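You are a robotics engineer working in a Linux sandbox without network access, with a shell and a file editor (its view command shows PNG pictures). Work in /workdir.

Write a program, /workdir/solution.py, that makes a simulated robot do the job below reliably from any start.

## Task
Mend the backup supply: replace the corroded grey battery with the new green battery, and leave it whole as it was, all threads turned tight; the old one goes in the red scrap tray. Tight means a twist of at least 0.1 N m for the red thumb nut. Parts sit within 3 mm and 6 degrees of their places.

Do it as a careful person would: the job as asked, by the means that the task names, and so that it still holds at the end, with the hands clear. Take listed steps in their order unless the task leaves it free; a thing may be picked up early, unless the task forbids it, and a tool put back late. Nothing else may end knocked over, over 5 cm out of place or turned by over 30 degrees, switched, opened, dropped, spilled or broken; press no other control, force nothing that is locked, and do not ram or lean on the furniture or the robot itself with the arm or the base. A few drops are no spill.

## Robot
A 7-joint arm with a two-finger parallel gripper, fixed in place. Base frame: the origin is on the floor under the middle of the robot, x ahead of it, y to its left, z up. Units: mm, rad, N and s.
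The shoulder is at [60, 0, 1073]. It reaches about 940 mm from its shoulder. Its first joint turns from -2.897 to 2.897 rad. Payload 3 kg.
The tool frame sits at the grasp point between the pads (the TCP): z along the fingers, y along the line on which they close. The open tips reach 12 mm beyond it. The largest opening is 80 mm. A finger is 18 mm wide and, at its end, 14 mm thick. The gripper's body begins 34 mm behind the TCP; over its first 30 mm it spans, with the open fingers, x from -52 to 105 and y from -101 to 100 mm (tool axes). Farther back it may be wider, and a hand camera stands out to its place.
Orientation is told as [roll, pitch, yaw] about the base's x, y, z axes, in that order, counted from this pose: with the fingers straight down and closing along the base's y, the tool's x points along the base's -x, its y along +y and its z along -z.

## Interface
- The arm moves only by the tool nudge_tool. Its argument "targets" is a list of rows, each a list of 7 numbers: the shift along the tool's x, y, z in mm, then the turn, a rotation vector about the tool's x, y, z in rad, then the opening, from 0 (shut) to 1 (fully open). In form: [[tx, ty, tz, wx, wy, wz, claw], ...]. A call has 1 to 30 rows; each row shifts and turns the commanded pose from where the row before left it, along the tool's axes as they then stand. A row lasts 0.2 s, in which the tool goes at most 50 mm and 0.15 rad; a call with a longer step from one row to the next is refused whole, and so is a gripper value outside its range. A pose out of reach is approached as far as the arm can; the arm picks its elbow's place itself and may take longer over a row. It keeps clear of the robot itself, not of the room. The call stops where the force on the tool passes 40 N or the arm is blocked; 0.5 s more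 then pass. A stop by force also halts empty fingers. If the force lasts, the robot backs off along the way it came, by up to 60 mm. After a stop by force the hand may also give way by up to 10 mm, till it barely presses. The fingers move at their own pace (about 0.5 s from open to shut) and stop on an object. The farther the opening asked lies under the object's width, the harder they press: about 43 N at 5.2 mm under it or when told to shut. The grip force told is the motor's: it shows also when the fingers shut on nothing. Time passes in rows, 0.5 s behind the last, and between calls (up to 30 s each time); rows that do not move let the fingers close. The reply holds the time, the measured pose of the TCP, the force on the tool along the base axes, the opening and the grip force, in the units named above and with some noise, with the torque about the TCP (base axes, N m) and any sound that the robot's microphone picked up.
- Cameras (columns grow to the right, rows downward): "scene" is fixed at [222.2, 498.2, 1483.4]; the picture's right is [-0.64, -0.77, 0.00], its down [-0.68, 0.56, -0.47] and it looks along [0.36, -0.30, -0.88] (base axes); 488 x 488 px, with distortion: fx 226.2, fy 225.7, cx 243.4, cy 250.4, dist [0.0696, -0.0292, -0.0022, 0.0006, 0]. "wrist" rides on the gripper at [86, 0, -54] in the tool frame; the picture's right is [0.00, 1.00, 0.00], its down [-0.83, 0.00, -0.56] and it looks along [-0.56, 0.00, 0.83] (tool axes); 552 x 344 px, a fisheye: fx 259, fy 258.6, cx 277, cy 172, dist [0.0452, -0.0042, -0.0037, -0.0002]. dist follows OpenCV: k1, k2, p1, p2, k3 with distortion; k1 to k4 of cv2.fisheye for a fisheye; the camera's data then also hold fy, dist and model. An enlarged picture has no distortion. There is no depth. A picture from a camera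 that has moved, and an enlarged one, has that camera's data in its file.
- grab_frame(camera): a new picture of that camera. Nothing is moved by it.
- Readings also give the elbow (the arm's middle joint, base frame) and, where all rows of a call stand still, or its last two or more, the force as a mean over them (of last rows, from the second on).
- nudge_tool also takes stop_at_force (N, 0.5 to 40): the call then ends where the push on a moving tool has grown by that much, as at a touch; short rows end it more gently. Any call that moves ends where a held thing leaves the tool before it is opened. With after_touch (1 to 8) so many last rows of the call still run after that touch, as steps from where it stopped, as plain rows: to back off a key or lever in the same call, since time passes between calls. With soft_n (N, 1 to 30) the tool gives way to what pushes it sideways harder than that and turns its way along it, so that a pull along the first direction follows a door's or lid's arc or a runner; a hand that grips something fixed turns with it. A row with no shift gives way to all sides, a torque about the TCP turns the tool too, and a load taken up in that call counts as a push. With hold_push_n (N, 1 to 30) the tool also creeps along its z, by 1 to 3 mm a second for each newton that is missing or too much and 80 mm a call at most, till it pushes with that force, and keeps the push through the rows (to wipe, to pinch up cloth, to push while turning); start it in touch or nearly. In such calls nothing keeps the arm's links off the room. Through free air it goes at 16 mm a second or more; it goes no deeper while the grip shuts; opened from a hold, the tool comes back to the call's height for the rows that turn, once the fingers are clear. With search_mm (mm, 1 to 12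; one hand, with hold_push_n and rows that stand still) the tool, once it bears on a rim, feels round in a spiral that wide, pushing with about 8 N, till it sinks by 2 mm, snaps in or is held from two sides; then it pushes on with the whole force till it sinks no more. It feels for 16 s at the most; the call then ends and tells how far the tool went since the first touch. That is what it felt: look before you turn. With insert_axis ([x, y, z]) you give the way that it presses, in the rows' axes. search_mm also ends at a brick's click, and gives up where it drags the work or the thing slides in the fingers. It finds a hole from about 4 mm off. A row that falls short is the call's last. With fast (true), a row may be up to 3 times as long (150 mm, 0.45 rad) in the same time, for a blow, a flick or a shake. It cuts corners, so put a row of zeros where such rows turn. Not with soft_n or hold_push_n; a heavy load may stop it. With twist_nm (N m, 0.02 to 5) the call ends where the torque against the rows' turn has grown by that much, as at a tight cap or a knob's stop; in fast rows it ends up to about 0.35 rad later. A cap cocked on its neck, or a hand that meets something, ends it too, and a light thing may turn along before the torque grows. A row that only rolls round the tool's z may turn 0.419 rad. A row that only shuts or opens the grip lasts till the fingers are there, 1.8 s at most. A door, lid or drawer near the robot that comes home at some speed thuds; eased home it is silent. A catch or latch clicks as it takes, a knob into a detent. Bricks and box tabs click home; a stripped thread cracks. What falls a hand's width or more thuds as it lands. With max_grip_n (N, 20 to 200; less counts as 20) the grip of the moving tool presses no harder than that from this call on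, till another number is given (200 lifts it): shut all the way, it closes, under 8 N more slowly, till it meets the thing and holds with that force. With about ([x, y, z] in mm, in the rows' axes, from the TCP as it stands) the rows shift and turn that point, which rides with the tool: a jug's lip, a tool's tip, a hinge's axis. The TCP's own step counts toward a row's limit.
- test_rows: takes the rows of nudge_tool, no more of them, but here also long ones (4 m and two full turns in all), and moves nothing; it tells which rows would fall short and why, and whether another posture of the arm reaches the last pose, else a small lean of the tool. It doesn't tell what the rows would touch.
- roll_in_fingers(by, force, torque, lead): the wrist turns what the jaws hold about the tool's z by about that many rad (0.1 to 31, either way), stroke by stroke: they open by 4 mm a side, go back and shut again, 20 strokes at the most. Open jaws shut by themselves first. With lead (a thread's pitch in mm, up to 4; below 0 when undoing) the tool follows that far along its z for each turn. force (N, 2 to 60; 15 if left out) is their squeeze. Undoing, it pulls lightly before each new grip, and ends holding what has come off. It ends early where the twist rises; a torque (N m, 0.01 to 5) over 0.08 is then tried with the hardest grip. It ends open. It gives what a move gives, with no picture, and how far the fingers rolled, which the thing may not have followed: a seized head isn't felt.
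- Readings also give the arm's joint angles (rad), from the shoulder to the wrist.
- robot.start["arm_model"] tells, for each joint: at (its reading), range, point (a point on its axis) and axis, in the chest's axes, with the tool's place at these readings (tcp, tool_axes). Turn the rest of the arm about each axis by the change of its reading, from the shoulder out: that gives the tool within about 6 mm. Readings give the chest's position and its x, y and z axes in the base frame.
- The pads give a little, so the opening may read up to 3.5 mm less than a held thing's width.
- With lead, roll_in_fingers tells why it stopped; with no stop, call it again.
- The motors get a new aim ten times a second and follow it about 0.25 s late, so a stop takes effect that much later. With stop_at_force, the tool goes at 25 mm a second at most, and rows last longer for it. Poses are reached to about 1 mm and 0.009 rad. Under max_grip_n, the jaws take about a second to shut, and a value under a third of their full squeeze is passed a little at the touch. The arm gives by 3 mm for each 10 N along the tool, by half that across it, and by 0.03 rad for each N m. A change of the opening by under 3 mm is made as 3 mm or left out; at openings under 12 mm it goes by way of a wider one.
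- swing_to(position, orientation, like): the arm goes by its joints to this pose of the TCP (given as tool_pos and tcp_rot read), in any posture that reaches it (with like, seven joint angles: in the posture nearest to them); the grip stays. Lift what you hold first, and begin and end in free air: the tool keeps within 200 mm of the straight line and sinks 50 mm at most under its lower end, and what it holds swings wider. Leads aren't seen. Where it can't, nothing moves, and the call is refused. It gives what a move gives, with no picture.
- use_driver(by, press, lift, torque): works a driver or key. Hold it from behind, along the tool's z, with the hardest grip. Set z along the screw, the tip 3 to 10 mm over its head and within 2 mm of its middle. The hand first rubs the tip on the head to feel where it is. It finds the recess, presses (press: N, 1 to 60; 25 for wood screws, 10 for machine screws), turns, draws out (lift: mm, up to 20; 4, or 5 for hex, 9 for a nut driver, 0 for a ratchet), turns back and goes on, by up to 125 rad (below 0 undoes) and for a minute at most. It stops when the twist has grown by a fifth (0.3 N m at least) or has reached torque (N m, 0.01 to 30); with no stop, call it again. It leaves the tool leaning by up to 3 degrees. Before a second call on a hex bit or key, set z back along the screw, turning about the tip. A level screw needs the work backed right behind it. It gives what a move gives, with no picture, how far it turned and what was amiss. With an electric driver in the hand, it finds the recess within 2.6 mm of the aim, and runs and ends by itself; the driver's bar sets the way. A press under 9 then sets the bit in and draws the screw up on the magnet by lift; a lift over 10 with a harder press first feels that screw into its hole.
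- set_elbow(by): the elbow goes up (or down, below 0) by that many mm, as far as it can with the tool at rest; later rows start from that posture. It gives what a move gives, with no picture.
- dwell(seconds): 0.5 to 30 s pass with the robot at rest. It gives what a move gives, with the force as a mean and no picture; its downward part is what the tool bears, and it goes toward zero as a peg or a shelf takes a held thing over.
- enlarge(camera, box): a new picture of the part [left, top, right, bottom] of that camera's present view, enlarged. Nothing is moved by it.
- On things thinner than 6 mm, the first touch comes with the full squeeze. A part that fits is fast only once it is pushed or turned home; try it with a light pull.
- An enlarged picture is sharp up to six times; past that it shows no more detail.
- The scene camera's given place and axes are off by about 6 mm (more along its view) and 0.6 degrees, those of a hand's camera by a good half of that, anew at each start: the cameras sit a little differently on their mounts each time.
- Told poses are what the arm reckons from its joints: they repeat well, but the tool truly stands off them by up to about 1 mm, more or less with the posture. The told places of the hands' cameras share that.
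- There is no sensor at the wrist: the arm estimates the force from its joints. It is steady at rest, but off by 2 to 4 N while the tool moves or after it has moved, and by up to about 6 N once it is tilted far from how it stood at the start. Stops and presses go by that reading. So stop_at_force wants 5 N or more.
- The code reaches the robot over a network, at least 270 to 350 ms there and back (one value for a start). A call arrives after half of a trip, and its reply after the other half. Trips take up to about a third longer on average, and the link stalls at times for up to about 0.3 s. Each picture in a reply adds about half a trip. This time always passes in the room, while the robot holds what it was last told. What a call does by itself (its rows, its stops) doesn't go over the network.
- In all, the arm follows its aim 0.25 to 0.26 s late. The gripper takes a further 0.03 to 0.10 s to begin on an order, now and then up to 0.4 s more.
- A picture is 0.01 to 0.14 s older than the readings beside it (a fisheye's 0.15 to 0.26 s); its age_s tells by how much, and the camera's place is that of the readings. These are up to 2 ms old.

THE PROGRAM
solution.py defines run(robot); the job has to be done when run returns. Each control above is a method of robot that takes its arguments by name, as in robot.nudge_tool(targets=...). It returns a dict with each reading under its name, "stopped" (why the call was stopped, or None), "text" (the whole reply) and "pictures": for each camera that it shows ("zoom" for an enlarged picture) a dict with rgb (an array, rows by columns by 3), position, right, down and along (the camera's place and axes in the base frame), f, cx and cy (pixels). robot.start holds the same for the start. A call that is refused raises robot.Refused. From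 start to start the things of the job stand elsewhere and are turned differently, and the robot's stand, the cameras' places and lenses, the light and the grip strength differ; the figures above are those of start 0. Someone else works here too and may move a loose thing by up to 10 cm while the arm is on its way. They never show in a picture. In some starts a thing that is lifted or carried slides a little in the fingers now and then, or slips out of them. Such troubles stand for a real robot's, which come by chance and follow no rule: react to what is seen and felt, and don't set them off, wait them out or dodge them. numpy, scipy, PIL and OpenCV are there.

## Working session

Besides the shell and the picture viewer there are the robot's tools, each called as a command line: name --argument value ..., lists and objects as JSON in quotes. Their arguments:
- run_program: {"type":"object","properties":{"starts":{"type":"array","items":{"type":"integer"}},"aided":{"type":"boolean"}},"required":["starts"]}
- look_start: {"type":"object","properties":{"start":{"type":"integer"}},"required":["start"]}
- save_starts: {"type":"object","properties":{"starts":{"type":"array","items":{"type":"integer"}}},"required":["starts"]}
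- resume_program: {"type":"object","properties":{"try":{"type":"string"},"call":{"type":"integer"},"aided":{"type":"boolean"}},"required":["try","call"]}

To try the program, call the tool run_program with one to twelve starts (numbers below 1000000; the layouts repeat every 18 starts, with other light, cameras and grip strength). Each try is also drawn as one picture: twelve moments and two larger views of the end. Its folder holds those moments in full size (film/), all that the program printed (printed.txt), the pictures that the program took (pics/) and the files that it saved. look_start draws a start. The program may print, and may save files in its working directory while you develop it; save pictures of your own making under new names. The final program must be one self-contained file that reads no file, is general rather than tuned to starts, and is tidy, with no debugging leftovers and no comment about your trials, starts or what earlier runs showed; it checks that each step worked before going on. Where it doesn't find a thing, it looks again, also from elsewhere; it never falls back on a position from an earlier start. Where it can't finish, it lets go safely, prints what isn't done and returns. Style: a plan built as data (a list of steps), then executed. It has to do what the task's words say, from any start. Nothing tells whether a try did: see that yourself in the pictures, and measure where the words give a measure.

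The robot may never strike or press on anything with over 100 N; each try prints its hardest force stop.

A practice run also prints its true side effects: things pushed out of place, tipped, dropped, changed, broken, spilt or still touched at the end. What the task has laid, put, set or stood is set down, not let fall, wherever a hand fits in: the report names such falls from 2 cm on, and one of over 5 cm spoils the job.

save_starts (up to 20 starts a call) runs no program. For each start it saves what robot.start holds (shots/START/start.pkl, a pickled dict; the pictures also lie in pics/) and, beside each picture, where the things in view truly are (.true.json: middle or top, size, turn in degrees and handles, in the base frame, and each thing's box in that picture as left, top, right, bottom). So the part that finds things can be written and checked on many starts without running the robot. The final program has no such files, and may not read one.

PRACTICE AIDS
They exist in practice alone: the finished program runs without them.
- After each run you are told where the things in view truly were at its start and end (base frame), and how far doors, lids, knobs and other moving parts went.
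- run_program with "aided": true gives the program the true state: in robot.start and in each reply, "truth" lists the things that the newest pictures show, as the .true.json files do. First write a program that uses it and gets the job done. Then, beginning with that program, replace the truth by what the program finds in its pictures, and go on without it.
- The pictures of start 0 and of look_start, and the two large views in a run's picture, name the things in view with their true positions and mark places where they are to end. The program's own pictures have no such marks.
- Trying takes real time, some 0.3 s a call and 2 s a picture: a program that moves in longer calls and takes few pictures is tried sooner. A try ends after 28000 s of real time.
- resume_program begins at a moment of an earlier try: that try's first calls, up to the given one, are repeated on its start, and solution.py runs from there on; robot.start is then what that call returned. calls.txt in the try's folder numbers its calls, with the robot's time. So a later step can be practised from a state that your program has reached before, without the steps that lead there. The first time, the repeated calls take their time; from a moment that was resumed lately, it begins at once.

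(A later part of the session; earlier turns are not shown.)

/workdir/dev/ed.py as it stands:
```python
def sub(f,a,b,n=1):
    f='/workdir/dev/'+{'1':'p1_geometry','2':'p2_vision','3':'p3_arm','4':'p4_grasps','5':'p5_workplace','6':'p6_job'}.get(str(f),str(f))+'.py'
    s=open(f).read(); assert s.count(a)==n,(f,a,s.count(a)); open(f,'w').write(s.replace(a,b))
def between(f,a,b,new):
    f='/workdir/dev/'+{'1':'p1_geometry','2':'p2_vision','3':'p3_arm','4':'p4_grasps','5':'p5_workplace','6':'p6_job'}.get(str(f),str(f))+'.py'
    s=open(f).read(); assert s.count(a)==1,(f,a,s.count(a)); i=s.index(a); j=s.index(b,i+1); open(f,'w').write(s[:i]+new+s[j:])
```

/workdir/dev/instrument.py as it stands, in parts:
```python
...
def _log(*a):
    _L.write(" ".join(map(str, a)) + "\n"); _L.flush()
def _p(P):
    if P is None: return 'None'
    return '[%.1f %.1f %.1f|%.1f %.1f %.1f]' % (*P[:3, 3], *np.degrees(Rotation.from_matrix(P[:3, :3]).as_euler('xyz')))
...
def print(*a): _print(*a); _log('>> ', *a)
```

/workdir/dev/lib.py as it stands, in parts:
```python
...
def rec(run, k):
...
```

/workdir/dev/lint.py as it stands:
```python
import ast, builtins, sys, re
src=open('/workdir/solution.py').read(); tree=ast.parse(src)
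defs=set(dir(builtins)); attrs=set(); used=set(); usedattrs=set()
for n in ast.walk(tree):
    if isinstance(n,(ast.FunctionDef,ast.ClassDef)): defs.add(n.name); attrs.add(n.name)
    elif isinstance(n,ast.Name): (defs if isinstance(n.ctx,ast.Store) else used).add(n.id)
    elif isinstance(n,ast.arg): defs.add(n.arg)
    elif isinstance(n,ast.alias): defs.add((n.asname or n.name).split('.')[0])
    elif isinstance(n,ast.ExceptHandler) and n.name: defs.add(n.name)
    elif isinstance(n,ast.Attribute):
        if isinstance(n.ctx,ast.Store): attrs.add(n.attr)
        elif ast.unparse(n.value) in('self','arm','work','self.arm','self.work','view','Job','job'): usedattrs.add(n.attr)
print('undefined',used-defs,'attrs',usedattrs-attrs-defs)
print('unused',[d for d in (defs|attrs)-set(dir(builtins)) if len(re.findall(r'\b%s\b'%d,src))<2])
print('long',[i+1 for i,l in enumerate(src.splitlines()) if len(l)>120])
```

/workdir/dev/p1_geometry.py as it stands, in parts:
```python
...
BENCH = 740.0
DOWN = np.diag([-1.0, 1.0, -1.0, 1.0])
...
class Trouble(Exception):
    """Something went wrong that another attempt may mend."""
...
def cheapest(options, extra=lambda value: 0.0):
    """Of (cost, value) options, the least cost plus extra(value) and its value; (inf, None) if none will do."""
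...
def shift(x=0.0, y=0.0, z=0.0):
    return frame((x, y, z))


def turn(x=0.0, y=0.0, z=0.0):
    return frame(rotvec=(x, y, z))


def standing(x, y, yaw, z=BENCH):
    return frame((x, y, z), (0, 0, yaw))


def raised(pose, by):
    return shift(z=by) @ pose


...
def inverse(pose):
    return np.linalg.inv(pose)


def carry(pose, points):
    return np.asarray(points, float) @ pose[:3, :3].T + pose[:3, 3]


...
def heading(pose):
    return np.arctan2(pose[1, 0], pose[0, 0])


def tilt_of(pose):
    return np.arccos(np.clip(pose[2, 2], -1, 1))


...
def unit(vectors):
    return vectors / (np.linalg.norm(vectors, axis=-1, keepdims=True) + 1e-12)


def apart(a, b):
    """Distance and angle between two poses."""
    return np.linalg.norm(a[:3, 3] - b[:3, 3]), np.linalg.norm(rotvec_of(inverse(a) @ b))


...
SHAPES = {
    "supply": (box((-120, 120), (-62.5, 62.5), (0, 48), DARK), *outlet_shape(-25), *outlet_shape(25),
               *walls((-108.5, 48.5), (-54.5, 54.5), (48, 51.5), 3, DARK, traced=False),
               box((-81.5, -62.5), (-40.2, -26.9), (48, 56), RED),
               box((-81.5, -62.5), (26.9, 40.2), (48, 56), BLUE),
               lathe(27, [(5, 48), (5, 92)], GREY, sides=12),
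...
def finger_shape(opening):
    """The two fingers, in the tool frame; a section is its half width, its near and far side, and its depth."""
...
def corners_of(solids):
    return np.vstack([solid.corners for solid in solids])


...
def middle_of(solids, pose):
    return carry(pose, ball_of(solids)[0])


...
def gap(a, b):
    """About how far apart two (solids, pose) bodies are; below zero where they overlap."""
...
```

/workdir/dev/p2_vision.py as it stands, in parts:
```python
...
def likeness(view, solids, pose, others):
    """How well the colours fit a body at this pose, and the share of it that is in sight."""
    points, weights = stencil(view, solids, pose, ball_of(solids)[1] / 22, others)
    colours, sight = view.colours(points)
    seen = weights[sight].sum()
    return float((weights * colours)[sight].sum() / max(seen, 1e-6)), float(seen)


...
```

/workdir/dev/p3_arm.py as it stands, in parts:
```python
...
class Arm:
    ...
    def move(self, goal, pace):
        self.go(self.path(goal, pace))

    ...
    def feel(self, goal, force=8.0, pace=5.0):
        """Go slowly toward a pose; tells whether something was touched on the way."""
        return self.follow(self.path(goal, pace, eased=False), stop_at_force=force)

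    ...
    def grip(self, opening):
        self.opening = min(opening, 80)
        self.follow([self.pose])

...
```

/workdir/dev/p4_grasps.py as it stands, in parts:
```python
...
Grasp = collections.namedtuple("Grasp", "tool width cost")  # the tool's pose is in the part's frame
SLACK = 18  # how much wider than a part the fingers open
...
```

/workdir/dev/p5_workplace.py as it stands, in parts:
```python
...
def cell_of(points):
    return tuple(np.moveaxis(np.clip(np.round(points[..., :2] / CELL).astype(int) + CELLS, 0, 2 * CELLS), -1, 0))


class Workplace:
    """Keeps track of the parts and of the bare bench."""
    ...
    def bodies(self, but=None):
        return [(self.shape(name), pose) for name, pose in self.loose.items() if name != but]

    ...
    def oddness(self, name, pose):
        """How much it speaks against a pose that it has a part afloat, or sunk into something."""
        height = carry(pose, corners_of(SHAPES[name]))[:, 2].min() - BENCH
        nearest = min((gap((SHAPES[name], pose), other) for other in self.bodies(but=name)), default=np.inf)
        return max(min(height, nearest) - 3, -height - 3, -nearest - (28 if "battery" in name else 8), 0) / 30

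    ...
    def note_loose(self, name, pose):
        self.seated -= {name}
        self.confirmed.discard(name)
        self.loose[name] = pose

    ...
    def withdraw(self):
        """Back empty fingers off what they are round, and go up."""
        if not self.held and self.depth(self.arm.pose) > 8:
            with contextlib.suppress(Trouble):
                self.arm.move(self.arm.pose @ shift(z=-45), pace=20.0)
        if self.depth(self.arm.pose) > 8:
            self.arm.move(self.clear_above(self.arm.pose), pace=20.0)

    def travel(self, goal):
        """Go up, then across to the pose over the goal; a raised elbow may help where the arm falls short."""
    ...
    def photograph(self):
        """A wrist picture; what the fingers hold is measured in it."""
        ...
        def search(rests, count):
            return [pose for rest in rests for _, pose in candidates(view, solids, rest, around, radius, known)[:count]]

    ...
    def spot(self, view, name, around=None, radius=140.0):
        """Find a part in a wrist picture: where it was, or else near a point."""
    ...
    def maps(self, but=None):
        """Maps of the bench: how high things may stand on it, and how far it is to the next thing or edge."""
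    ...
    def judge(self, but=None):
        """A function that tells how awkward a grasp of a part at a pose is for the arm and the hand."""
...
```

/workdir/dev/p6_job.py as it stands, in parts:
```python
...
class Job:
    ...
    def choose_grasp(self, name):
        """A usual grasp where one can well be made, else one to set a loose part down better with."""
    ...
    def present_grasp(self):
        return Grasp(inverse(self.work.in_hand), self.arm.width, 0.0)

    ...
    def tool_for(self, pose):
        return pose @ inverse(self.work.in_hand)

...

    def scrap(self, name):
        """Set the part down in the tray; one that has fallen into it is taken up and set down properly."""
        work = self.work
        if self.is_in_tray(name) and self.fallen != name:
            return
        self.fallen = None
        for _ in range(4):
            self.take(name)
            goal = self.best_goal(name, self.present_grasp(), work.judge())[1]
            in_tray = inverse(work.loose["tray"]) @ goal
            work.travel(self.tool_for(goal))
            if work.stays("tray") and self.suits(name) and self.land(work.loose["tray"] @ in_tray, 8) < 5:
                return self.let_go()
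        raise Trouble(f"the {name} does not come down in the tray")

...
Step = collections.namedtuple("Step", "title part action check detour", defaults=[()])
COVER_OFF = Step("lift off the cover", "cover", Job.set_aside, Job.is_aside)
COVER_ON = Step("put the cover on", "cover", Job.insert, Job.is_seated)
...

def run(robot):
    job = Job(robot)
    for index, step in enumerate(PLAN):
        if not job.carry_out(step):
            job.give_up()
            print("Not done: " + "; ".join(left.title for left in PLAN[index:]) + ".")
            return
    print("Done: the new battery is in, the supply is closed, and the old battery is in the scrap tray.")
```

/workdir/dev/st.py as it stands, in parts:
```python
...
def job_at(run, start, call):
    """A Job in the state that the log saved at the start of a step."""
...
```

```bash
cd /workdir && grep -n "DROP\|^==\|>> " runs/035_start79/log.txt | head -60; grep -n "picture\|match cover" runs/035_start79/log.txt | awk -F'[:]' '{print}' | sed -n '/picture 53 /,/picture 57 /p' | cut -c1-200 | head -90
```

```text
1:== find the supply (call 0, t 0)
30:== find the new battery (call 13, t 28.6)
37:== find the scrap tray (call 15, t 36.5)
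45:== undo the thumb nut and set it aside (call 18, t 44.8)
68:>>  DROP nut at [535.0 -161.6 872.3|0.6 -0.6 -160.9] in supply [19.0 28.4 132.6|0.7 -0.6 -78.6]
74:>>  Tried to undo the thumb nut and set it aside, but the part has slipped out of the fingers.
112:== undo the thumb nut and set it aside (call 44, t 260.5)
140:== lift off the cover (call 63, t 320.4)
168:== pull out the link (call 83, t 359.6)
182:>>  DROP link at [538.4 113.3 872.0|0.0 0.0 -60.8] in supply [-253.3 67.8 131.8|-0.0 -0.1 21.7]
187:>>  Tried to pull out the link, but the part has slipped out of the fingers.
197:== pull out the link (call 97, t 388.4)
198:== put the old battery in the scrap tray (call 97, t 388.4)
212:>>  DROP old battery at [499.0 -107.4 867.9|-0.1 0.1 -82.6] in supply [-39.3 -0.4 127.7|-0.0 0.1 -0.0]
217:>>  Tried to put the old battery in the scrap tray, but the part has slipped out of the fingers.
228:== put the old battery in the scrap tray (call 112, t 420.0)
271:== put the new battery in (call 134, t 468.2)
302:== plug the link in (call 154, t 519.7)
321:>>  DROP link at [496.6 -66.2 872.1|0.0 0.0 -81.5] in supply [-80.1 3.0 131.9|0.0 0.0 0.9]
326:>>  Tried to plug the link in, but the part has slipped out of the fingers.
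398:== plug the link in (call 172, t 558.5)
504:== put the cover on (call 247, t 758.9)
533:>>  DROP cover at [506.5 -160.9 872.1|0.0 0.1 -82.3] in supply [15.0 0.0 132.2|-0.0 0.0 -0.0]
538:>>  Tried to put the cover on, but the part has slipped out of the fingers.
694:== put the cover on (call 265, t 796.6)
1410:>>  Tried to put the cover on, but the fingers do not get round the cover.
1812:== put the cover on (call 304, t 1140.3)
2506:>>  Tried to put the cover on, but the fingers do not get round the cover.
2670:== put the cover on (call 339, t 1403.2)
3598:>>  Tried to put the cover on, but the fingers do not get round the cover.
3879:== put the cover on (call 376, t 1716.8)
4509:>>  Tried to put the cover on, but the arm cannot get there.
4517:>>  Tried to put the cover on, but the arm cannot get there.
4518:>>  Not done: put the cover on; turn the thumb nut on tight; make sure of the old battery in the tray; take the hand clear.
518:  #253 picture 53 wrist
519:      match cover reach 4.0 q 0.74 sups 73/74 [380.3 -440.3 740.4|-0.0 0.0 -120.1] moved 0.35 err 0.3 0.7 0.9 yaw -0.1 tilt 0 (0.1s)
520:      match cover reach 8.563949706058605 q 0.74 sups 73/74 [380.3 -440.3 740.4|-0.0 0.0 -120.1] moved 10.71 err 0.3 0.7 0.9 yaw -0.1 tilt 0 (0.1s)
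521:      match cover reach 8.563949706058605 q 0.74 sups 73/74 [380.3 -440.3 740.4|-0.0 0.0 -120.1] moved 10.70 err 0.3 0.7 0.9 yaw -0.1 tilt 0 (0.2s)
522:      match cover reach 8.563949706058605 q 0.74 sups 73/74 [380.3 -440.3 740.4|-0.0 0.0 -120.1] moved 10.71 err 0.3 0.7 0.9 yaw -0.1 tilt 0 (0.2s)
523:      match cover reach 8.563949706058605 q 0.74 sups 73/74 [380.3 -440.3 740.3|-0.0 0.0 -120.1] moved 10.71 err 0.3 0.7 0.8 yaw -0.1 tilt 0 (0.1s)
524:      match cover reach 8.563949706058605 q 0.74 sups 73/74 [380.3 -440.3 740.4|-0.0 0.0 -120.1] moved 10.70 err 0.3 0.7 0.9 yaw -0.1 tilt 0 (0.1s)
525:      match cover reach 8.563949706058605 q 0.74 sups 73/74 [380.3 -440.3 740.4|-0.0 0.0 -120.1] moved 10.71 err 0.3 0.7 0.9 yaw -0.1 tilt 0 (0.1s)
541:  #265 picture 54 wrist
542:      match cover reach 4.0 q 0.38 sups 24/25/28/46 [507.1 -153.3 799.9|7.5 6.6 -81.5] moved 14.14 err -4.6 14.4 -0.1 yaw -2.5 tilt 9 (0.3s)
543:      match cover reach 8.563949706058605 q 0.59 sups 19/67/67 [501.0 -160.2 806.8|-2.0 7.7 -79.4] moved 8.16 err -5.1 7.7 7.0 yaw -0.4 tilt 9 (0.2s)
544:      match cover reach 8.563949706058605 q 0.34 sups 35/36/47/42 [510.5 -151.0 797.6|13.8 8.0 -80.2] moved 8.62 err -4.4 15.4 -3.1 yaw -1.2 tilt 9 (0.3s)
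545:      match cover reach 8.563949706058605 q 0.60 sups 36/36/68/68 [501.1 -160.3 806.7|-1.9 7.7 -79.5] moved 19.24 err -5.0 7.7 6.9 yaw -0.5 tilt 9 (0.3s)
546:      match cover reach 8.563949706058605 q 0.50 sups 29/31/59/58 [505.4 -157.2 802.9|16.2 10.2 -78.1] moved 10.26 err -10.3 7.5 1.6 yaw 0.9 tilt 9 (0.3s)
547:      match cover reach 8.563949706058605 q 0.30 sups 30/30/82/83 [512.9 -167.0 787.9|0.0 -0.0 -82.7] moved 12.01 err 4.9 5.0 -11.6 yaw -3.7 tilt 9 (0.3s)
548:      match cover reach 8.563949706058605 q 0.40 sups 40/40/34/34 [501.5 -160.2 812.0|-0.0 0.0 -82.6] moved 20.94 err -6.5 11.8 12.5 yaw -3.6 tilt 9 (0.3s)
549:      match cover reach 12.0 q 0.60 sups 38/36/67/68 [498.9 -156.6 809.4|-2.5 4.2 -81.1] moved 23.09 err -7.3 13.2 9.8 yaw -2.1 tilt 9 (0.3s)
550:      match cover reach 8.563949706058605 q 0.62 sups 27/26/68/70 [498.8 -156.3 809.9|-2.4 4.5 -80.9] moved 10.20 err -7.5 13.4 10.3 yaw -1.9 tilt 9 (0.3s)
551:      match cover reach 8.563949706058605 q 0.60 sups 17/68/68 [498.9 -156.6 809.5|-2.5 4.3 -81.1] moved 10.78 err -7.3 13.2 9.8 yaw -2.1 tilt 9 (0.2s)
552:      match cover reach 8.563949706058605 q 0.61 sups 36/36/68/69 [499.0 -156.6 809.4|-2.5 4.2 -81.1] moved 10.60 err -7.3 13.2 9.7 yaw -2.1 tilt 9 (0.3s)
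553:      match cover reach 8.563949706058605 q 0.33 sups 28/31/41/41 [480.1 -156.4 823.0|-1.1 13.6 -77.3] moved 15.65 err -25.7 8.3 22.6 yaw 1.7 tilt 9 (0.3s)
554:      match cover reach 8.563949706058605 q 0.28 sups 20/29/82/83 [504.4 -167.2 787.8|0.0 -0.0 -78.6] moved 21.12 err -3.6 4.8 -11.7 yaw 0.4 tilt 9 (0.3s)
555:      match cover reach 8.563949706058605 q 0.40 sups 40/40/85/82 [501.5 -160.2 812.0|-0.0 0.0 -82.6] moved 14.87 err -6.5 11.8 12.5 yaw -3.6 tilt 9 (0.3s)
556:      match cover reach 12.0 q 0.14 sups 14/83/83 [514.4 -169.0 787.8|-0.0 -0.0 -85.9] moved 4.01 err 6.4 3.0 -11.7 yaw -6.9 tilt 9 (0.2s)
557:      match cover reach 12.0 q 0.31 sups 30/31/77/81 [512.9 -167.1 787.9|-0.0 0.0 97.3] moved 10.88 err 4.9 4.9 -11.6 yaw 176.3 tilt 9 (0.3s)
558:      match cover reach 12.0 q 0.38 sups 33/38/82/83 [513.6 -172.9 787.8|-0.0 0.0 -82.7] moved 8.02 err 5.6 -0.9 -11.7 yaw -3.7 tilt 9 (0.3s)
559:      match cover reach 12.0 q 0.32 sups 31/32/81/81 [512.9 -167.0 787.9|-0.0 0.0 97.3] moved 5.35 err 4.9 5.0 -11.6 yaw 176.3 tilt 9 (0.3s)
560:      match cover reach 8.563949706058605 q 0.38 sups 36/38/80/83 [513.7 -173.9 787.9|-0.0 0.0 -82.7] moved 10.73 err 5.7 -1.9 -11.6 yaw -3.7 tilt 9 (0.3s)
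561:      match cover reach 8.563949706058605 q 0.38 sups 35/38/40/36 [513.8 -173.8 787.8|-0.0 0.0 -82.7] moved 10.76 err 5.8 -1.8 -11.7 yaw -3.7 tilt 9 (0.3s)
562:      match cover reach 8.563949706058605 q 0.40 sups 31/32/45/48 [510.3 -167.3 797.5|-1.0 3.5 -84.7] moved 17.52 err 3.0 2.8 -2.1 yaw -5.7 tilt 9 (0.3s)
563:      match cover reach 8.563949706058605 q 0.17 sups 18/52/51 [505.2 -170.8 787.8|-0.0 0.0 -84.7] moved 4.13 err -2.8 1.2 -11.7 yaw -5.7 tilt 9 (0.2s)
564:      match cover reach 8.563949706058605 q 0.38 sups 38/38/83/83 [513.8 -173.9 787.8|-0.0 0.0 -82.7] moved 9.67 err 5.8 -1.9 -11.7 yaw -3.7 tilt 9 (0.3s)
565:      match cover reach 8.563949706058605 q 0.30 sups 30/30/83/83 [512.9 -167.0 787.9|-0.0 0.0 -82.7] moved 4.80 err 4.9 5.0 -11.6 yaw -3.7 tilt 9 (0.3s)
566:      match cover reach 12.0 q 0.38 sups 39/38/48/42 [496.5 -122.6 812.1|-0.0 0.0 -82.6] moved 25.38 err -11.5 49.4 12.6 yaw -3.6 tilt 9 (0.3s)
567:      match cover reach 8.563949706058605 q 0.43 sups 39/38/39/51 [487.2 -123.3 819.3|-5.1 4.9 -80.9] moved 10.00 err -17.5 46.4 19.5 yaw -1.9 tilt 9 (0.3s)
568:      match cover reach 8.563949706058605 q 0.39 sups 39/38/50/45 [496.5 -122.6 812.1|-0.0 0.0 -82.6] moved 10.71 err -11.5 49.4 12.6 yaw -3.6 tilt 9 (0.3s)
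569:      match cover reach 8.563949706058605 q 0.42 sups 19/44/50 [492.8 -120.9 813.2|-2.7 4.4 -81.2] moved 14.41 err -13.4 48.8 13.5 yaw -2.2 tilt 9 (0.2s)
570:      match cover reach 8.563949706058605 q 0.32 sups 32/32/44/36 [489.1 -123.4 812.1|0.0 -0.0 -82.2] moved 3.21 err -18.9 48.6 12.6 yaw -3.2 tilt 9 (0.3s)
571:      match cover reach 8.563949706058605 q 0.41 sups 37/39/49/50 [490.1 -131.0 816.6|-4.5 5.6 -80.6] moved 9.20 err -14.8 38.3 16.8 yaw -1.6 tilt 9 (0.3s)
572:      match cover reach 8.563949706058605 q 0.41 sups 39/38/49/49 [488.5 -122.7 817.7|-4.6 4.8 -81.0] moved 13.76 err -16.5 47.0 17.9 yaw -2.0 tilt 9 (0.3s)
573:      match cover reach 12.0 q 0.16 sups 16/32/48 [538.1 -138.3 787.9|0.0 -0.0 -1.3] moved 49.84 err 30.1 33.7 -11.6 yaw 77.7 tilt 9 (0.2s)
574:      match cover reach 12.0 q 0.15 sups 15/45/45 [535.8 -138.3 787.9|-0.0 0.0 179.5] moved 50.50 err 27.8 33.7 -11.6 yaw -101.5 tilt 9 (0.2s)
575:      match cover reach 12.0 q 0.31 sups 28/31/78/81 [512.9 -167.2 787.9|0.0 0.0 97.3] moved 6.48 err 4.9 4.8 -11.6 yaw 176.3 tilt 9 (0.2s)
576:      match cover reach 12.0 q 0.37 sups 33/37/82/83 [513.6 -173.0 787.8|-0.0 0.0 -82.7] moved 0.67 err 5.6 -1.0 -11.7 yaw -3.7 tilt 9 (0.3s)
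577:      match cover reach 12.0 q 0.37 sups 28/27/48/45 [506.8 -177.9 813.9|3.6 -10.0 -87.1] moved 7.10 err -3.6 -0.4 13.8 yaw -8.1 tilt 9 (0.3s)
578:      match cover reach 12.0 q 0.34 sups 19/45/42 [506.8 -177.9 814.0|-3.7 10.2 92.8] moved 7.15 err -3.6 -0.3 13.9 yaw 171.8 tilt 9 (0.2s)
579:      match cover reach 12.0 q 0.16 sups 16/18 [525.4 -136.0 852.9|180.0 0.0 4.1] moved 48.36 err 17.4 36.0 -11.6 yaw 83.1 tilt 9 (0.2s)
580:      match cover reach 12.0 q 0.29 sups 31/30/31/29 [524.7 -132.7 852.9|180.0 -0.0 -172.8] moved 48.10 err 16.7 39.3 -11.6 yaw -93.8 tilt 9 (0.3s)
581:      match cover reach 12.0 q 0.54 sups 31/33/56/62 [504.7 -166.0 852.2|-179.0 -7.1 100.6] moved 8.11 err -4.6 9.8 -12.0 yaw 179.6 tilt 9 (0.3s)
582:      match cover reach 12.0 q 0.48 sups 29/29/40/56 [503.4 -165.8 853.8|177.8 8.1 -79.2] moved 7.94 err -6.7 10.4 -10.4 yaw -0.2 tilt 9 (0.3s)
583:      match cover reach 12.0 q 0.42 sups 5/48/50 [685.7 -90.2 891.0|178.5 -12.5 101.0] moved 22.74 err 177.2 88.8 27.3 yaw 180.0 tilt 9 (0.2s)
584:      match cover reach 12.0 q 0.28 sups 5/38/36 [697.7 -86.3 884.1|-175.3 12.0 -79.8] moved 10.96 err 191.1 92.8 20.5 yaw -0.8 tilt 9 (0.2s)
585:      match cover reach 12.0 q 0.10 sups 13/52/50 [530.8 -165.7 838.9|90.0 0.0 89.9] moved 49.10 err 55.3 6.2 6.9 yaw 168.9 tilt 9 (0.2s)
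586:      match cover reach 12.0 q 0.08 sups 10/64/64 [576.6 -165.1 838.9|90.0 -0.0 -89.2] moved 48.99 err 36.1 6.4 6.9 yaw -10.2 tilt 9 (0.2s)
587:      match cover reach 12.0 q 0.29 sups 27/27/38/37 [470.3 -172.9 838.4|101.4 -6.5 100.0] moved 13.01 err -6.5 5.3 0.0 yaw 179.0 tilt 9 (0.3s)
588:      match cover reach 12.0 q 0.34 sups 29/33/43/42 [500.1 -176.7 811.3|91.8 -7.8 -86.1] moved 29.02 err -40.3 -7.0 -21.8 yaw -7.1 tilt 9 (0.3s)
589:      match cover reach 12.0 q 0.24 sups 10/31/34 [499.3 -151.3 875.2|80.3 -3.2 3.4] moved 19.82 err -7.2 -11.3 48.6 yaw 82.4 tilt 9 (0.2s)
590:      match cover reach 12.0 q 0.19 sups 9/28/30 [508.1 -209.5 860.7|90.8 1.7 -178.2] moved 12.65 err -0.9 -5.1 28.2 yaw -99.2 tilt 9 (0.2s)
591:      match cover reach 12.0 q 0.07 sups 8/54/52 [529.3 -166.1 838.9|-90.0 -0.0 -89.3] moved 48.81 err 53.8 6.3 6.9 yaw -10.3 tilt 9 (0.2s)
592:      match cover reach 12.0 q 0.11 sups 14/59/56 [577.3 -164.8 838.9|-90.0 0.0 91.5] moved 49.16 err 36.8 6.4 6.9 yaw 170.5 tilt 9 (0.2s)
593:      match cover reach 12.0 q 0.26 sups 28/26/34/34 [458.4 -174.3 852.7|-93.9 0.7 -81.4] moved 13.80 err -17.5 2.6 18.5 yaw -2.4 tilt 9 (0.3s)
594:      match cover reach 12.0 q 0.34 sups 34/36/40/42 [496.5 -174.1 813.6|-89.9 4.4 95.4] moved 25.78 err -43.8 -5.1 -18.4 yaw 174.4 tilt 9 (0.3s)
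595:      match cover reach 12.0 q 0.18 sups 10/25/28 [505.8 -160.9 861.9|-89.0 1.9 -178.2] moved 9.57 err -1.2 -21.4 30.5 yaw -99.2 tilt 9 (0.2s)
596:      match cover reach 12.0 q 0.10 sups 11/15 [506.9 -147.7 838.8|-90.0 0.0 141.0] moved 24.41 err -21.5 -1.0 6.8 yaw -140.0 tilt 9 (0.2s)
597:      match cover reach 12.0 q 0.21 sups 20/33/29 [436.6 -154.7 822.9|12.1 -86.7 174.9] moved 9.37 err -39.2 21.3 -7.2 yaw -106.1 tilt 9 (0.2s)
598:      match cover reach 12.0 q 0.13 sups 19/27/34 [491.7 -236.2 862.8|81.5 -90.0 -167.8] moved 49.34 err -18.3 -31.7 30.8 yaw -88.8 tilt 9 (0.2s)
599:      match cover reach 12.0 q 0.09 sups 9/17 [463.0 -163.5 866.6|48.8 -76.4 -162.7] moved 23.61 err -32.4 38.0 39.6 yaw -83.7 tilt 9 (0.2s)
600:      match cover reach 12.0 q 0.15 sups 14/23/25 [430.3 -154.7 879.1|92.4 -67.5 -169.1] moved 20.86 err -85.0 48.9 46.6 yaw -90.1 tilt 9 (0.2s)
601:      match cover reach 12.0 q 0.11 sups 13/13 [545.1 -129.7 862.9|-60.3 -90.0 103.2] moved 27.51 err 13.3 20.2 30.9 yaw -177.8 tilt 9 (0.2s)
602:      match cover reach 12.0 q 0.09 sups 10/15 [502.0 -167.5 862.8|93.5 -90.0 121.8] moved 24.94 err 20.5 23.3 30.8 yaw -159.2 tilt 9 (0.2s)
603:      match cover reach 12.0 q 0.07 sups 11/34/34 [488.0 -235.0 862.8|54.0 90.0 149.1] moved 50.02 err -22.9 -30.7 30.8 yaw -131.9 tilt 9 (0.2s)
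604:      match cover reach 12.0 q 0.40 sups 24/24/51/48 [435.8 -153.2 824.5|11.9 86.7 19.4] moved 11.51 err -40.0 23.0 -5.7 yaw 98.4 tilt 9 (0.3s)
605:      match cover reach 12.0 q 0.13 sups 13/25/23 [432.6 -153.4 862.8|-77.4 85.4 24.5] moved 11.50 err -82.1 50.4 31.4 yaw 103.5 tilt 9 (0.2s)
606:      match cover reach 12.0 q 0.22 sups 10/25/30 [462.0 -156.7 872.2|-46.1 75.8 22.9] moved 26.14 err -35.0 45.4 45.7 yaw 101.9 tilt 9 (0.2s)
607:      match cover reach 12.0 q 0.09 sups 3/20 [535.5 -133.5 882.6|-55.9 82.4 163.6] moved 11.52 err 2.5 17.8 53.0 yaw -117.4 tilt 9 (0.1s)
608:      match cover reach 12.0 q 0.07 sups 8/16 [503.1 -169.2 862.8|21.6 90.0 57.9] moved 24.71 err 21.3 22.1 30.8 yaw 136.9 tilt 9 (0.2s)
609:      match cover reach 8.563949706058605 q 0.53 sups 42/40/62/61 [504.7 -166.0 852.3|-179.0 -7.1 100.6] moved 10.77 err -4.6 9.9 -11.9 yaw 179.6 tilt 9 (0.3s)
610:      match cover reach 8.563949706058605 q 0.54 sups 43/41/63/62 [504.7 -166.0 852.3|-179.0 -7.1 100.6] moved 10.68 err -4.6 9.8 -12.0 yaw 179.6 tilt 9 (0.3s)
611:      match cover reach 8.563949706058605 q 0.42 sups 25/42/25/27 [504.0 -159.5 852.7|-180.0 -0.0 97.4] moved 12.15 err -4.0 12.5 -11.8 yaw 176.4 tilt 9 (0.3s)
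612:      match cover reach 8.563949706058605 q 0.35 sups 20/38/43 [482.2 -169.0 873.1|-178.2 -9.3 101.4] moved 23.91 err -27.9 8.0 9.0 yaw -179.6 tilt 9 (0.3s)
613:      match cover reach 8.563949706058605 q 0.54 sups 32/29/62/62 [504.7 -166.0 852.3|-179.0 -7.1 100.6] moved 10.69 err -4.6 9.8 -12.0 yaw 179.6 tilt 9 (0.3s)
614:      match cover reach 8.563949706058605 q 0.71 sups 22/21/79/79 [507.2 -173.6 848.4|-179.1 -9.8 101.5] moved 3.84 err -2.4 3.7 -15.6 yaw -179.5 tilt 9 (0.3s)
615:      match cover reach 12.0 q 0.26 sups 26/29/30/33 [524.1 -227.4 787.7|0.0 0.0 0.1] moved 14.85 err 16.1 -55.4 -11.8 yaw 79.1 tilt 9 (0.2s)
616:      match cover reach 12.0 q 0.28 sups 26/28/19 [533.6 -140.2 787.9|0.0 0.0 7.3] moved 30.17 err 25.6 31.8 -11.6 yaw 86.3 tilt 9 (0.2s)
617:      match cover reach 12.0 q 0.25 sups 15/25/33 [510.4 -169.3 812.4|37.6 -3.2 -92.4] moved 13.98 err -17.4 5.0 6.1 yaw -13.4 tilt 9 (0.2s)
618:      match cover reach 12.0 q 0.12 sups 12/20 [513.0 -176.6 787.8|-0.0 0.0 76.0] moved 40.66 err 5.0 -4.6 -11.7 yaw 155.0 tilt 9 (0.1s)
619:      match cover reach 12.0 q 0.08 sups 8 [496.7 -193.6 787.8|0.0 -0.0 -6.8] moved 63.47 err -11.3 -21.6 -11.7 yaw 72.2 tilt 9 (0.1s)
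620:      match cover reach 12.0 q 0.08 sups 8/10 [504.4 -180.4 787.8|0.0 0.0 -55.7] moved 64.13 err -3.6 -8.4 -11.7 yaw 23.3 tilt 9 (0.2s)
621:      match cover reach 12.0 q 0.17 sups 28/27/23/25 [527.7 -256.2 811.9|138.2 -3.6 -175.2] moved 9.37 err 16.3 -62.8 -44.3 yaw -96.2 tilt 9 (0.3s)
622:      match cover reach 12.0 q 0.00 sups 0/40/51 [603.1 -177.9 809.3|135.0 0.0 -90.0] moved 0.00 err 72.1 -5.9 -45.7 yaw -11.0 tilt 9 (0.1s)
```

```bash
cd /workdir && cat > dev/regress.py <<'EOF'
"""regress.py PART OF RUN... : run spot again on all logged spots of loose parts; print where the result differs from the logged one"""
exec(open('/workdir/dev/lib.py').read())
import glob,re,time
N={'nut':'red thumb nut','cover':'battery cover','link':'yellow battery link','old battery':'corroded grey battery','new battery':'new green battery'}
part,of=int(sys.argv[1]),int(sys.argv[2]); tot=collections.Counter()
D=sorted(sum([glob.glob('/workdir/runs/%03d_*'%int(r)) for r in sys.argv[3:]],[]))
for d in D[part::of]:
    if d[-11:] in ('035_start79','035_start77'): continue
    L=open(d+'/log.txt').read().splitlines(); pic=None; ks=[]
    for l in L:
        m=re.search(r'picture (\d+) wrist',l)
        if m: pic=int(m.group(1))
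        m=re.search(r'match (nut|cover|link|old battery|new battery) reach',l)
        if m and (pic,m[1]) not in ks: ks.append((pic,m[1]))
    for k,name in ks:
        v,b,dd=rec(d,k); st=dd['before']
        if name not in st['loose'] or name not in b or dd['after']['held']==name: continue
        t=[x for x in dd['truth'] or [] if x['name']==N[name]]
        err=lambda p: np.linalg.norm(middle_of(SHAPES[name],p)-t[0]['centre']) if t else 999
        old=None if np.allclose(st['loose'][name],b[name][1],atol=1e-9) else err(b[name][1])
        if old is None: continue
        w=Workplace(None)
        for key,val in st.items(): setattr(w,key,val)
        w.loose=dict(w.loose); w.confirmed=set(w.confirmed)
        if w.held: v.hand.append((SHAPES[w.held],dd['tool']@dd['after']['in_hand'])) if dd['after']['held'] else None
        new=err(w.loose[name]) if w.spot(v,name,None,260.) else None
        c=lambda e: 'none' if e is None else 'ok' if e<5 else 'BAD'
        tot[c(old),c(new)]+=1
        if (c(old),c(new))!=('ok','ok'): print(d[-11:],k,name,'old %.1f'%old,'new',new and round(new,1),'tilt',t and t[0]['tilt'],flush=True)
print(dict(tot))
EOF
(timeout 570 python3 dev/regress.py 0 2 31 35 > /tmp/r0.txt 2>&1 & timeout 570 python3 dev/regress.py 1 2 31 35 > /tmp/r1.txt 2>&1; wait); cat /tmp/r0.txt /tmp/r1.txt
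```

```text
031_start49 40 link old 999.0 new 999 tilt []
031_start49 41 link old 999.0 new 999 tilt []
031_start49 42 link old 999.0 new 999 tilt []
035_start76 40 link old 12.3 new 12.3 tilt 90
035_start76 41 link old 12.8 new 0.3 tilt 90
031_start55 18 nut old 0.7 new None tilt 0
031_start55 54 link old 25.2 new 30.0 tilt 152
031_start55 56 link old 22.4 new 22.0 tilt 152
035_start73 18 nut old 1.1 new None tilt 0
035_start73 36 old battery old 6.2 new 6.2 tilt 0
{('ok', 'ok'): 228, ('ok', 'none'): 2, ('BAD', 'BAD'): 3}
```

```bash
cd /workdir && for d in runs/035_*; do echo -n "$d: drops $(grep -c 'DROP link' $d/log.txt) "; awk '/^== plug the link/{f=1} /^== put the cover/{f=0} f&&/held link/{l=$0} END{print l}' $d/log.txt | cut -c1-200; done
```

```text
runs/035_start72: drops 1 
runs/035_start73: drops 2       held link seen True sups 91 tool in part [-0.3 0.0 39.0|0.0 0.1 90.0] err -0.3 -0.3 0.1 yaw 0.1 tilt 0
runs/035_start74: drops 2       held link seen True sups 79/78/79/81 tool in part [-0.1 0.1 38.8|0.0 -0.1 90.0] err 0.9 -0.6 -0.2 yaw 0.5 tilt 0
runs/035_start75: drops 2       held link seen True sups 89 tool in part [0.3 0.1 39.1|0.0 0.5 89.9] err 0.1 0.4 -0.5 yaw 0.5 tilt 0
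runs/035_start76: drops 2       held link seen True sups 80/76/75/70 tool in part [-0.3 -0.1 39.0|-0.0 -0.2 90.0] err 0.4 -0.3 -0.1 yaw 0.4 tilt 0
runs/035_start77: drops 2       held link seen True sups 90 tool in part [0.7 -0.5 39.5|-0.0 0.2 -89.7] err 0.2 0.5 -0.4 yaw -0.7 tilt 0
runs/035_start78: drops 2       held link seen True sups 84/84/83/77 tool in part [-0.2 -0.4 39.3|0.0 0.0 90.1] err 0.4 -0.1 -0.0 yaw 0.1 tilt 0
runs/035_start79: drops 2       held link seen True sups 95 tool in part [0.8 -0.3 39.4|-0.0 0.1 90.1] err 0.8 1.1 0.1 yaw -0.3 tilt 1
```

```bash
cd /workdir && cat > /tmp/q.py <<'EOF'
exec(open('/workdir/dev/lib.py').read())
for d,k,name in (('031_start55',18,'nut'),('035_start73',18,'nut'),('035_start73',36,'old battery'),('035_start76',40,'link'),('031_start55',54,'link'),('031_start49',40,'link')):
    v,b,dd=rec('/workdir/runs/'+d,k); w=Workplace(None)
    for key,val in dd['before'].items(): setattr(w,key,val)
    s,p=b[name]; others=w.bodies(but=name)
    print(d,k,name,'in supply',np.round((inverse(w.loose['supply'])@p)[:3,3],1),'tilt %.0f'%np.degrees(tilt_of(p)),'odd %.2f'%w.oddness(name,p),'gaps',[round(gap((s,p),o),1) for o in others],'like,seen',np.round(likeness(v,s,p,others+v.hand),2),'jump %.1f'%apart(p,w.loose[name])[0])
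EOF
python3 /tmp/q.py
```

```text
031_start55 18 nut in supply [19.2 35.1 95. ] tilt 0 odd 0.00 gaps [np.float64(-0.0), np.float64(251.1), np.float64(231.1)] like,seen [0.6 1. ] jump 147.5
035_start73 18 nut in supply [12.5 42.2 95. ] tilt 0 odd 0.00 gaps [np.float64(-0.0), np.float64(240.7), np.float64(232.8)] like,seen [0.6 1. ] jump 151.4
035_start73 36 old battery in supply [-36.7  -3.4  24. ] tilt 3 odd 0.00 gaps [np.float64(-23.9), np.float64(186.3), np.float64(241.3), np.float64(131.6), np.float64(128.9), np.float64(173.8)] like,seen [0.53 1.  ] jump 55.5
035_start76 40 link in supply [-139.7 -192.2   39.8] tilt 90 odd 0.00 gaps [np.float64(85.2), np.float64(357.4), np.float64(424.2), np.float64(58.3), np.float64(402.5)] like,seen [0.72 1.  ] jump 12.7
031_start55 54 link in supply [300.1 171.   64.9] tilt 90 odd 0.00 gaps [np.float64(146.6), np.float64(0.0), np.float64(244.7), np.float64(496.3), np.float64(26.7)] like,seen [0.9 1. ] jump 180.2
031_start49 40 link in supply [-29.6 241.4  41. ] tilt 180 odd 0.00 gaps [np.float64(102.2), np.float64(15.4), np.float64(16.3), np.float64(379.9), np.float64(53.1)] like,seen [0.65 1.  ] jump 244.1
```

```bash
cd /workdir && cat > /tmp/e2.py <<'EOF'
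exec(open('/workdir/dev/ed.py').read())
s=open('/workdir/dev/p5_workplace.py').read()
s+='''
    def pushes(self, name):
        """(cost, (tool pose, shift)) options for shut fingers to push a part along the bench into the open."""
        solids, pose, others, room = SHAPES[name], self.pose(name), self.bodies(but=name), self.maps(name)[1]
        corners, nearest = carry(pose, corners_of(solids)), min(others, key=lambda other: gap((solids, pose), other))
        for yaw in heading(nearest[1]) + np.arange(24) * np.pi / 12:
            line = standing(*middle_of(solids, pose)[:2], yaw, max(corners[:, 2].max() - 15, BENCH + 17))
            behind = line @ shift(carry(inverse(line), corners)[:, 0].min() - 30)
            for length in range(20, 240, 20):
                way = shift(*length * line[:3, 0])
                if min(gap((solids, way @ pose), other) for other in others) < -1.5:
                    break
                if room[cell_of(carry(way, corners))].min() > 35:
                    yield from ((length / 50 + abs(lean), (behind @ turn(x=lean) @ turn(z=k * np.pi / 2) @ DOWN, way))
                                for lean in (0, 0.3, -0.3) for k in range(4))
                    break
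'''
open('/workdir/dev/p5_workplace.py','w').write(s)
sub(6,'''    def scrap(self, name):
''','''    def push_out(self, name):
        """Push a part that lies on the bench away from what hems it in, if there is a way."""
        arm, work, awkwardness = self.arm, self.work, self.work.judge(but=name)

        def drawback(push):
            tool, way = push
            return sum(awkwardness(shift(*share * way[:3, 3]), Grasp(tool, -SLACK, 0)) for share in (0, 0.5, 1))

        on_bench = carry(work.pose(name), corners_of(SHAPES[name]))[:, 2].min() < BENCH + 3
        push = cheapest(work.pushes(name) if on_bench else [], drawback)[1]
        if push is not None:
            tool, way = push
            arm.grip(0)
            work.travel(tool)
            if not arm.feel(tool):
                arm.feel(way @ tool, force=15.0)
                work.note_loose(name, arm.pose @ inverse(tool) @ work.pose(name))
                arm.feel(shift(*-10 * unit(way[:3, 3])) @ arm.pose)
            work.withdraw()
            arm.grip(80)

    def scrap(self, name):
''')
between(6,'''COVER_OFF = Step(''','''def run(robot)''','''PUSH_OUT = {part: Step(f"push the {part} into the open", part, Job.push_out, Job.is_known)
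            for part in ("link", "old battery", "new battery")}
COVER_OFF = Step("lift off the cover", "cover", Job.set_aside, Job.is_aside)
COVER_ON = Step("put the cover on", "cover", Job.insert, Job.is_seated)
FREE_NUT = Step("move the nut to where there is room", "nut", Job.move_away, Job.is_aside)
PLAN = [
    Step("find the supply", "supply", Job.survey, Job.is_known),
    Step("find the new battery", "new battery", Job.locate, Job.is_known),
    Step("find the scrap tray", "tray", Job.locate, Job.is_known),
    Step("undo the thumb nut and set it aside", "nut", Job.set_aside, Job.is_aside, [COVER_OFF]),
    COVER_OFF,
    Step("pull out the link", "link", Job.set_aside, Job.is_aside, [PUSH_OUT["link"]]),
    Step("put the old battery in the tray", "old battery", Job.scrap, Job.is_seen_in_tray, [PUSH_OUT["old battery"]]),
    Step("put the new battery in", "new battery", Job.insert, Job.is_seated, [PUSH_OUT["new battery"]]),
    Step("plug the link in", "link", Job.plug_in, Job.is_snapped_in, [PUSH_OUT["link"]]),
    COVER_ON,
    Step("turn the thumb nut on tight", "nut", Job.screw_on, Job.is_seated, [COVER_OFF, FREE_NUT, COVER_ON]),
    Step("make sure of the old battery in the tray", "old battery", Job.scrap, Job.is_seen_in_tray),
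    Step("take the hand clear", "supply", Job.stand_clear, Job.is_known),
]


''')
EOF
python3 /tmp/e2.py
cat > dev/drops_wall.py <<'EOF'

# ================================================================ DEV ONLY: leaves parts hard by the supply or the tray, to practise pushing out
_D = dict(rng=None, done=set())
_pick = Job.pick
def _pick_drop(self, name):
    _pick(self, name); w, arm = self.work, self.arm
    if _D['rng'] is None: _D['rng'] = np.random.default_rng(int(abs(arm.robot.start['tool_pos'][1]) * 1000 + arm.robot.start['pictures']['wrist']['rgb'].sum() % 1000))
    rng = _D['rng']
    if name in _D['done'] or name not in ('link', 'old battery', 'new battery'): return
    _D['done'].add(name)
    roof, room = w.maps(); half = 9 if name == 'link' else 21.5
    for _ in range(200):
        body = 'supply' if name == 'link' or rng.random() < 0.7 else 'tray'; size = (120, 62.5) if body == 'supply' else (65, 80)
        k = int(rng.integers(4)); out, side = size[k % 2], size[1 - k % 2]
        wall = w.loose[body] @ turn(z=k * np.pi / 2) @ shift(out + half + rng.uniform(3, 8), rng.uniform(-0.5, 0.5) * side)
        pose = wall @ turn(z=np.pi * rng.integers(2) + (0 if name == 'link' else np.pi / 2))
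        if min(room[cell_of(carry(wall, (45, y, 0)))] for y in (-50, 0, 50)) < 25: continue
        up = (55 if body == 'supply' else 28) - (carry(self.tool_for(pose), corners_of(finger_shape(60)))[:, 2].min() - BENCH)
        pose = raised(pose, max(up, 2))
        if w.judge()(pose, self.present_grasp()) < 6: break
    else: return
    w.travel(self.tool_for(pose)); w.photograph(); arm.feel(self.tool_for(pose))
    _log(f'>>  DROP {name} by the {body} wall {k} at {_p(inverse(w.loose[body]) @ w.pose(name))}')
    arm.grip(arm.width + 10); arm.move(raised(arm.pose, 60), 20.0); arm.grip(0)
    raise Trouble('the part has slipped out of the fingers')
Job.pick = _pick_drop
EOF
cat dev/build.py; python3 dev/build.py final; python3 dev/lint.py; cat > /tmp/q.py <<'EOF'
exec(open('/workdir/dev/lib.py').read())
import pickle,glob,time
f=sorted(glob.glob('/workdir/runs/035_start72/state*.pkl'))[-1]; print(f)
EOF
python3 /tmp/q.py; cat dev/st.py | head -30
```

```text
import glob, sys
s=''.join(open(f).read() for f in sorted(glob.glob('/workdir/dev/p[0-9]_*.py')))
if 'final' not in sys.argv: s+=open('/workdir/dev/instrument.py').read()
for a in sys.argv[1:]:
    if a.endswith('.py'): s+='\n'+open(a).read()
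compile(s,'solution.py','exec'); open('/workdir/solution.py','w').write(s); print(len(s.splitlines()),'lines')
1714 lines
undefined set() attrs set()
unused []
long []
/workdir/runs/035_start72/state086.pkl
exec(open('/workdir/dev/lib.py').read())
import pickle
def job_at(run, start, call):
    """A Job in the state that the log saved at the start of a step."""
    d = f'/workdir/runs/{run:03d}_start{start}'
    S = pickle.load(open(f'/workdir/shots/{start % 18}/start.pkl', 'rb'))
    class R: pass
    r = R(); r.start = S; job = Job(r)
    st = pickle.load(open(f'{d}/state{call:03d}.pkl', 'rb'))
    for k, v in st.items():
        if k != 'opening': setattr(job.work, k, v.astype(float) if k in ('bare', 'seen') else v)
    return job
```

```bash
cd /workdir && cat > /tmp/q.py <<'EOF'
exec(open('/workdir/dev/st.py').read())
import time,glob
job=job_at(35,72,86); w=job.work
print(w.held, {k:np.round((inverse(w.loose['supply'])@p)[:3,3]).tolist() for k,p in w.loose.items()})
for name,poses in (('link',[w.loose.get('link')]+[w.loose['supply']@turn(z=k*np.pi/2)@shift((120,62.5)[k%2]+14,10) for k in range(4)]),
                   ('new battery',[w.loose['supply']@turn(z=k*np.pi/2)@shift((120,62.5)[k%2]+26,10)@turn(z=np.pi/2) for k in range(4)])):
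  keep=w.loose[name]
  for pose in poses:
    w.loose[name]=pose; t=time.process_time()
    try: job.choose_grasp(name); g='graspable'
    except HemmedIn: g='hemmed'
    t1=time.process_time(); aw=w.judge(but=name); opts=list(w.pushes(name))
    c,push=cheapest(opts,lambda p:sum(aw(shift(*s*p[1][:3,3]),Grasp(p[0],-SLACK,0)) for s in (0,.5,1)))
    S=inverse(w.loose['supply'])
    print(name,np.round((S@pose)[:3,3]),g,'%.1fs'%(t1-t),len(opts),'cost %.1f'%c,push and (np.round((S@push[0])[:3,3]),np.round(S[:3,:3]@push[1][:3,3]),np.round(S[:3,:3]@push[0][:3,2],2),np.round(S[:3,:3]@push[0][:3,0],2)),'%.1fs'%(time.process_time()-t1))
  w.loose[name]=keep
EOF
python3 /tmp/q.py
```

```text
None {'supply': [0.0, 0.0, 0.0], 'new battery': [-321.0, -128.0, 0.0], 'tray': [114.0, 265.0, 0.0], 'nut': [232.0, 85.0, 0.0], 'cover': [-93.0, -211.0, 0.0], 'link': [-139.0, -27.0, 0.0]}
link [-139.  -27.    0.] hemmed 2.2s 108 cost inf None 1.2s
link [134.  10.   0.] hemmed 1.8s 120 cost 3.6 (array([134.,  80.,  26.]), array([  -0., -160.,   -0.]), array([ 0.,  0., -1.]), array([ 1., -0.,  0.])) 1.3s
link [-10.  77.   0.] hemmed 1.7s 132 cost 6.4 (array([60., 76., 26.]), array([-200.,    0.,   -0.]), array([ 0.,  0., -1.]), array([0., 1., 0.])) 1.3s
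link [-134.  -10.    0.] hemmed 1.8s 96 cost inf None 1.0s
link [ 10. -76.   0.] hemmed 1.6s 96 cost 7.2 (array([-60., -77.,  26.]), array([220.,  -0.,   0.]), array([ 0.,  0., -1.]), array([-0., -1., -0.])) 0.9s
new battery [146.  10.  -0.] hemmed 2.1s 60 cost inf None 0.6s
new battery [-10.  89.   0.] hemmed 1.9s 96 cost 4.7 (array([69., 89., 38.]), array([-200.,    0.,   -0.]), array([ 0.,  0., -1.]), array([0., 1., 0.])) 1.0s
new battery [-146.  -10.    0.] hemmed 1.9s 0 cost inf None 0.1s
new battery [ 10. -88.  -0.] hemmed 1.9s 48 cost inf None 0.5s
```

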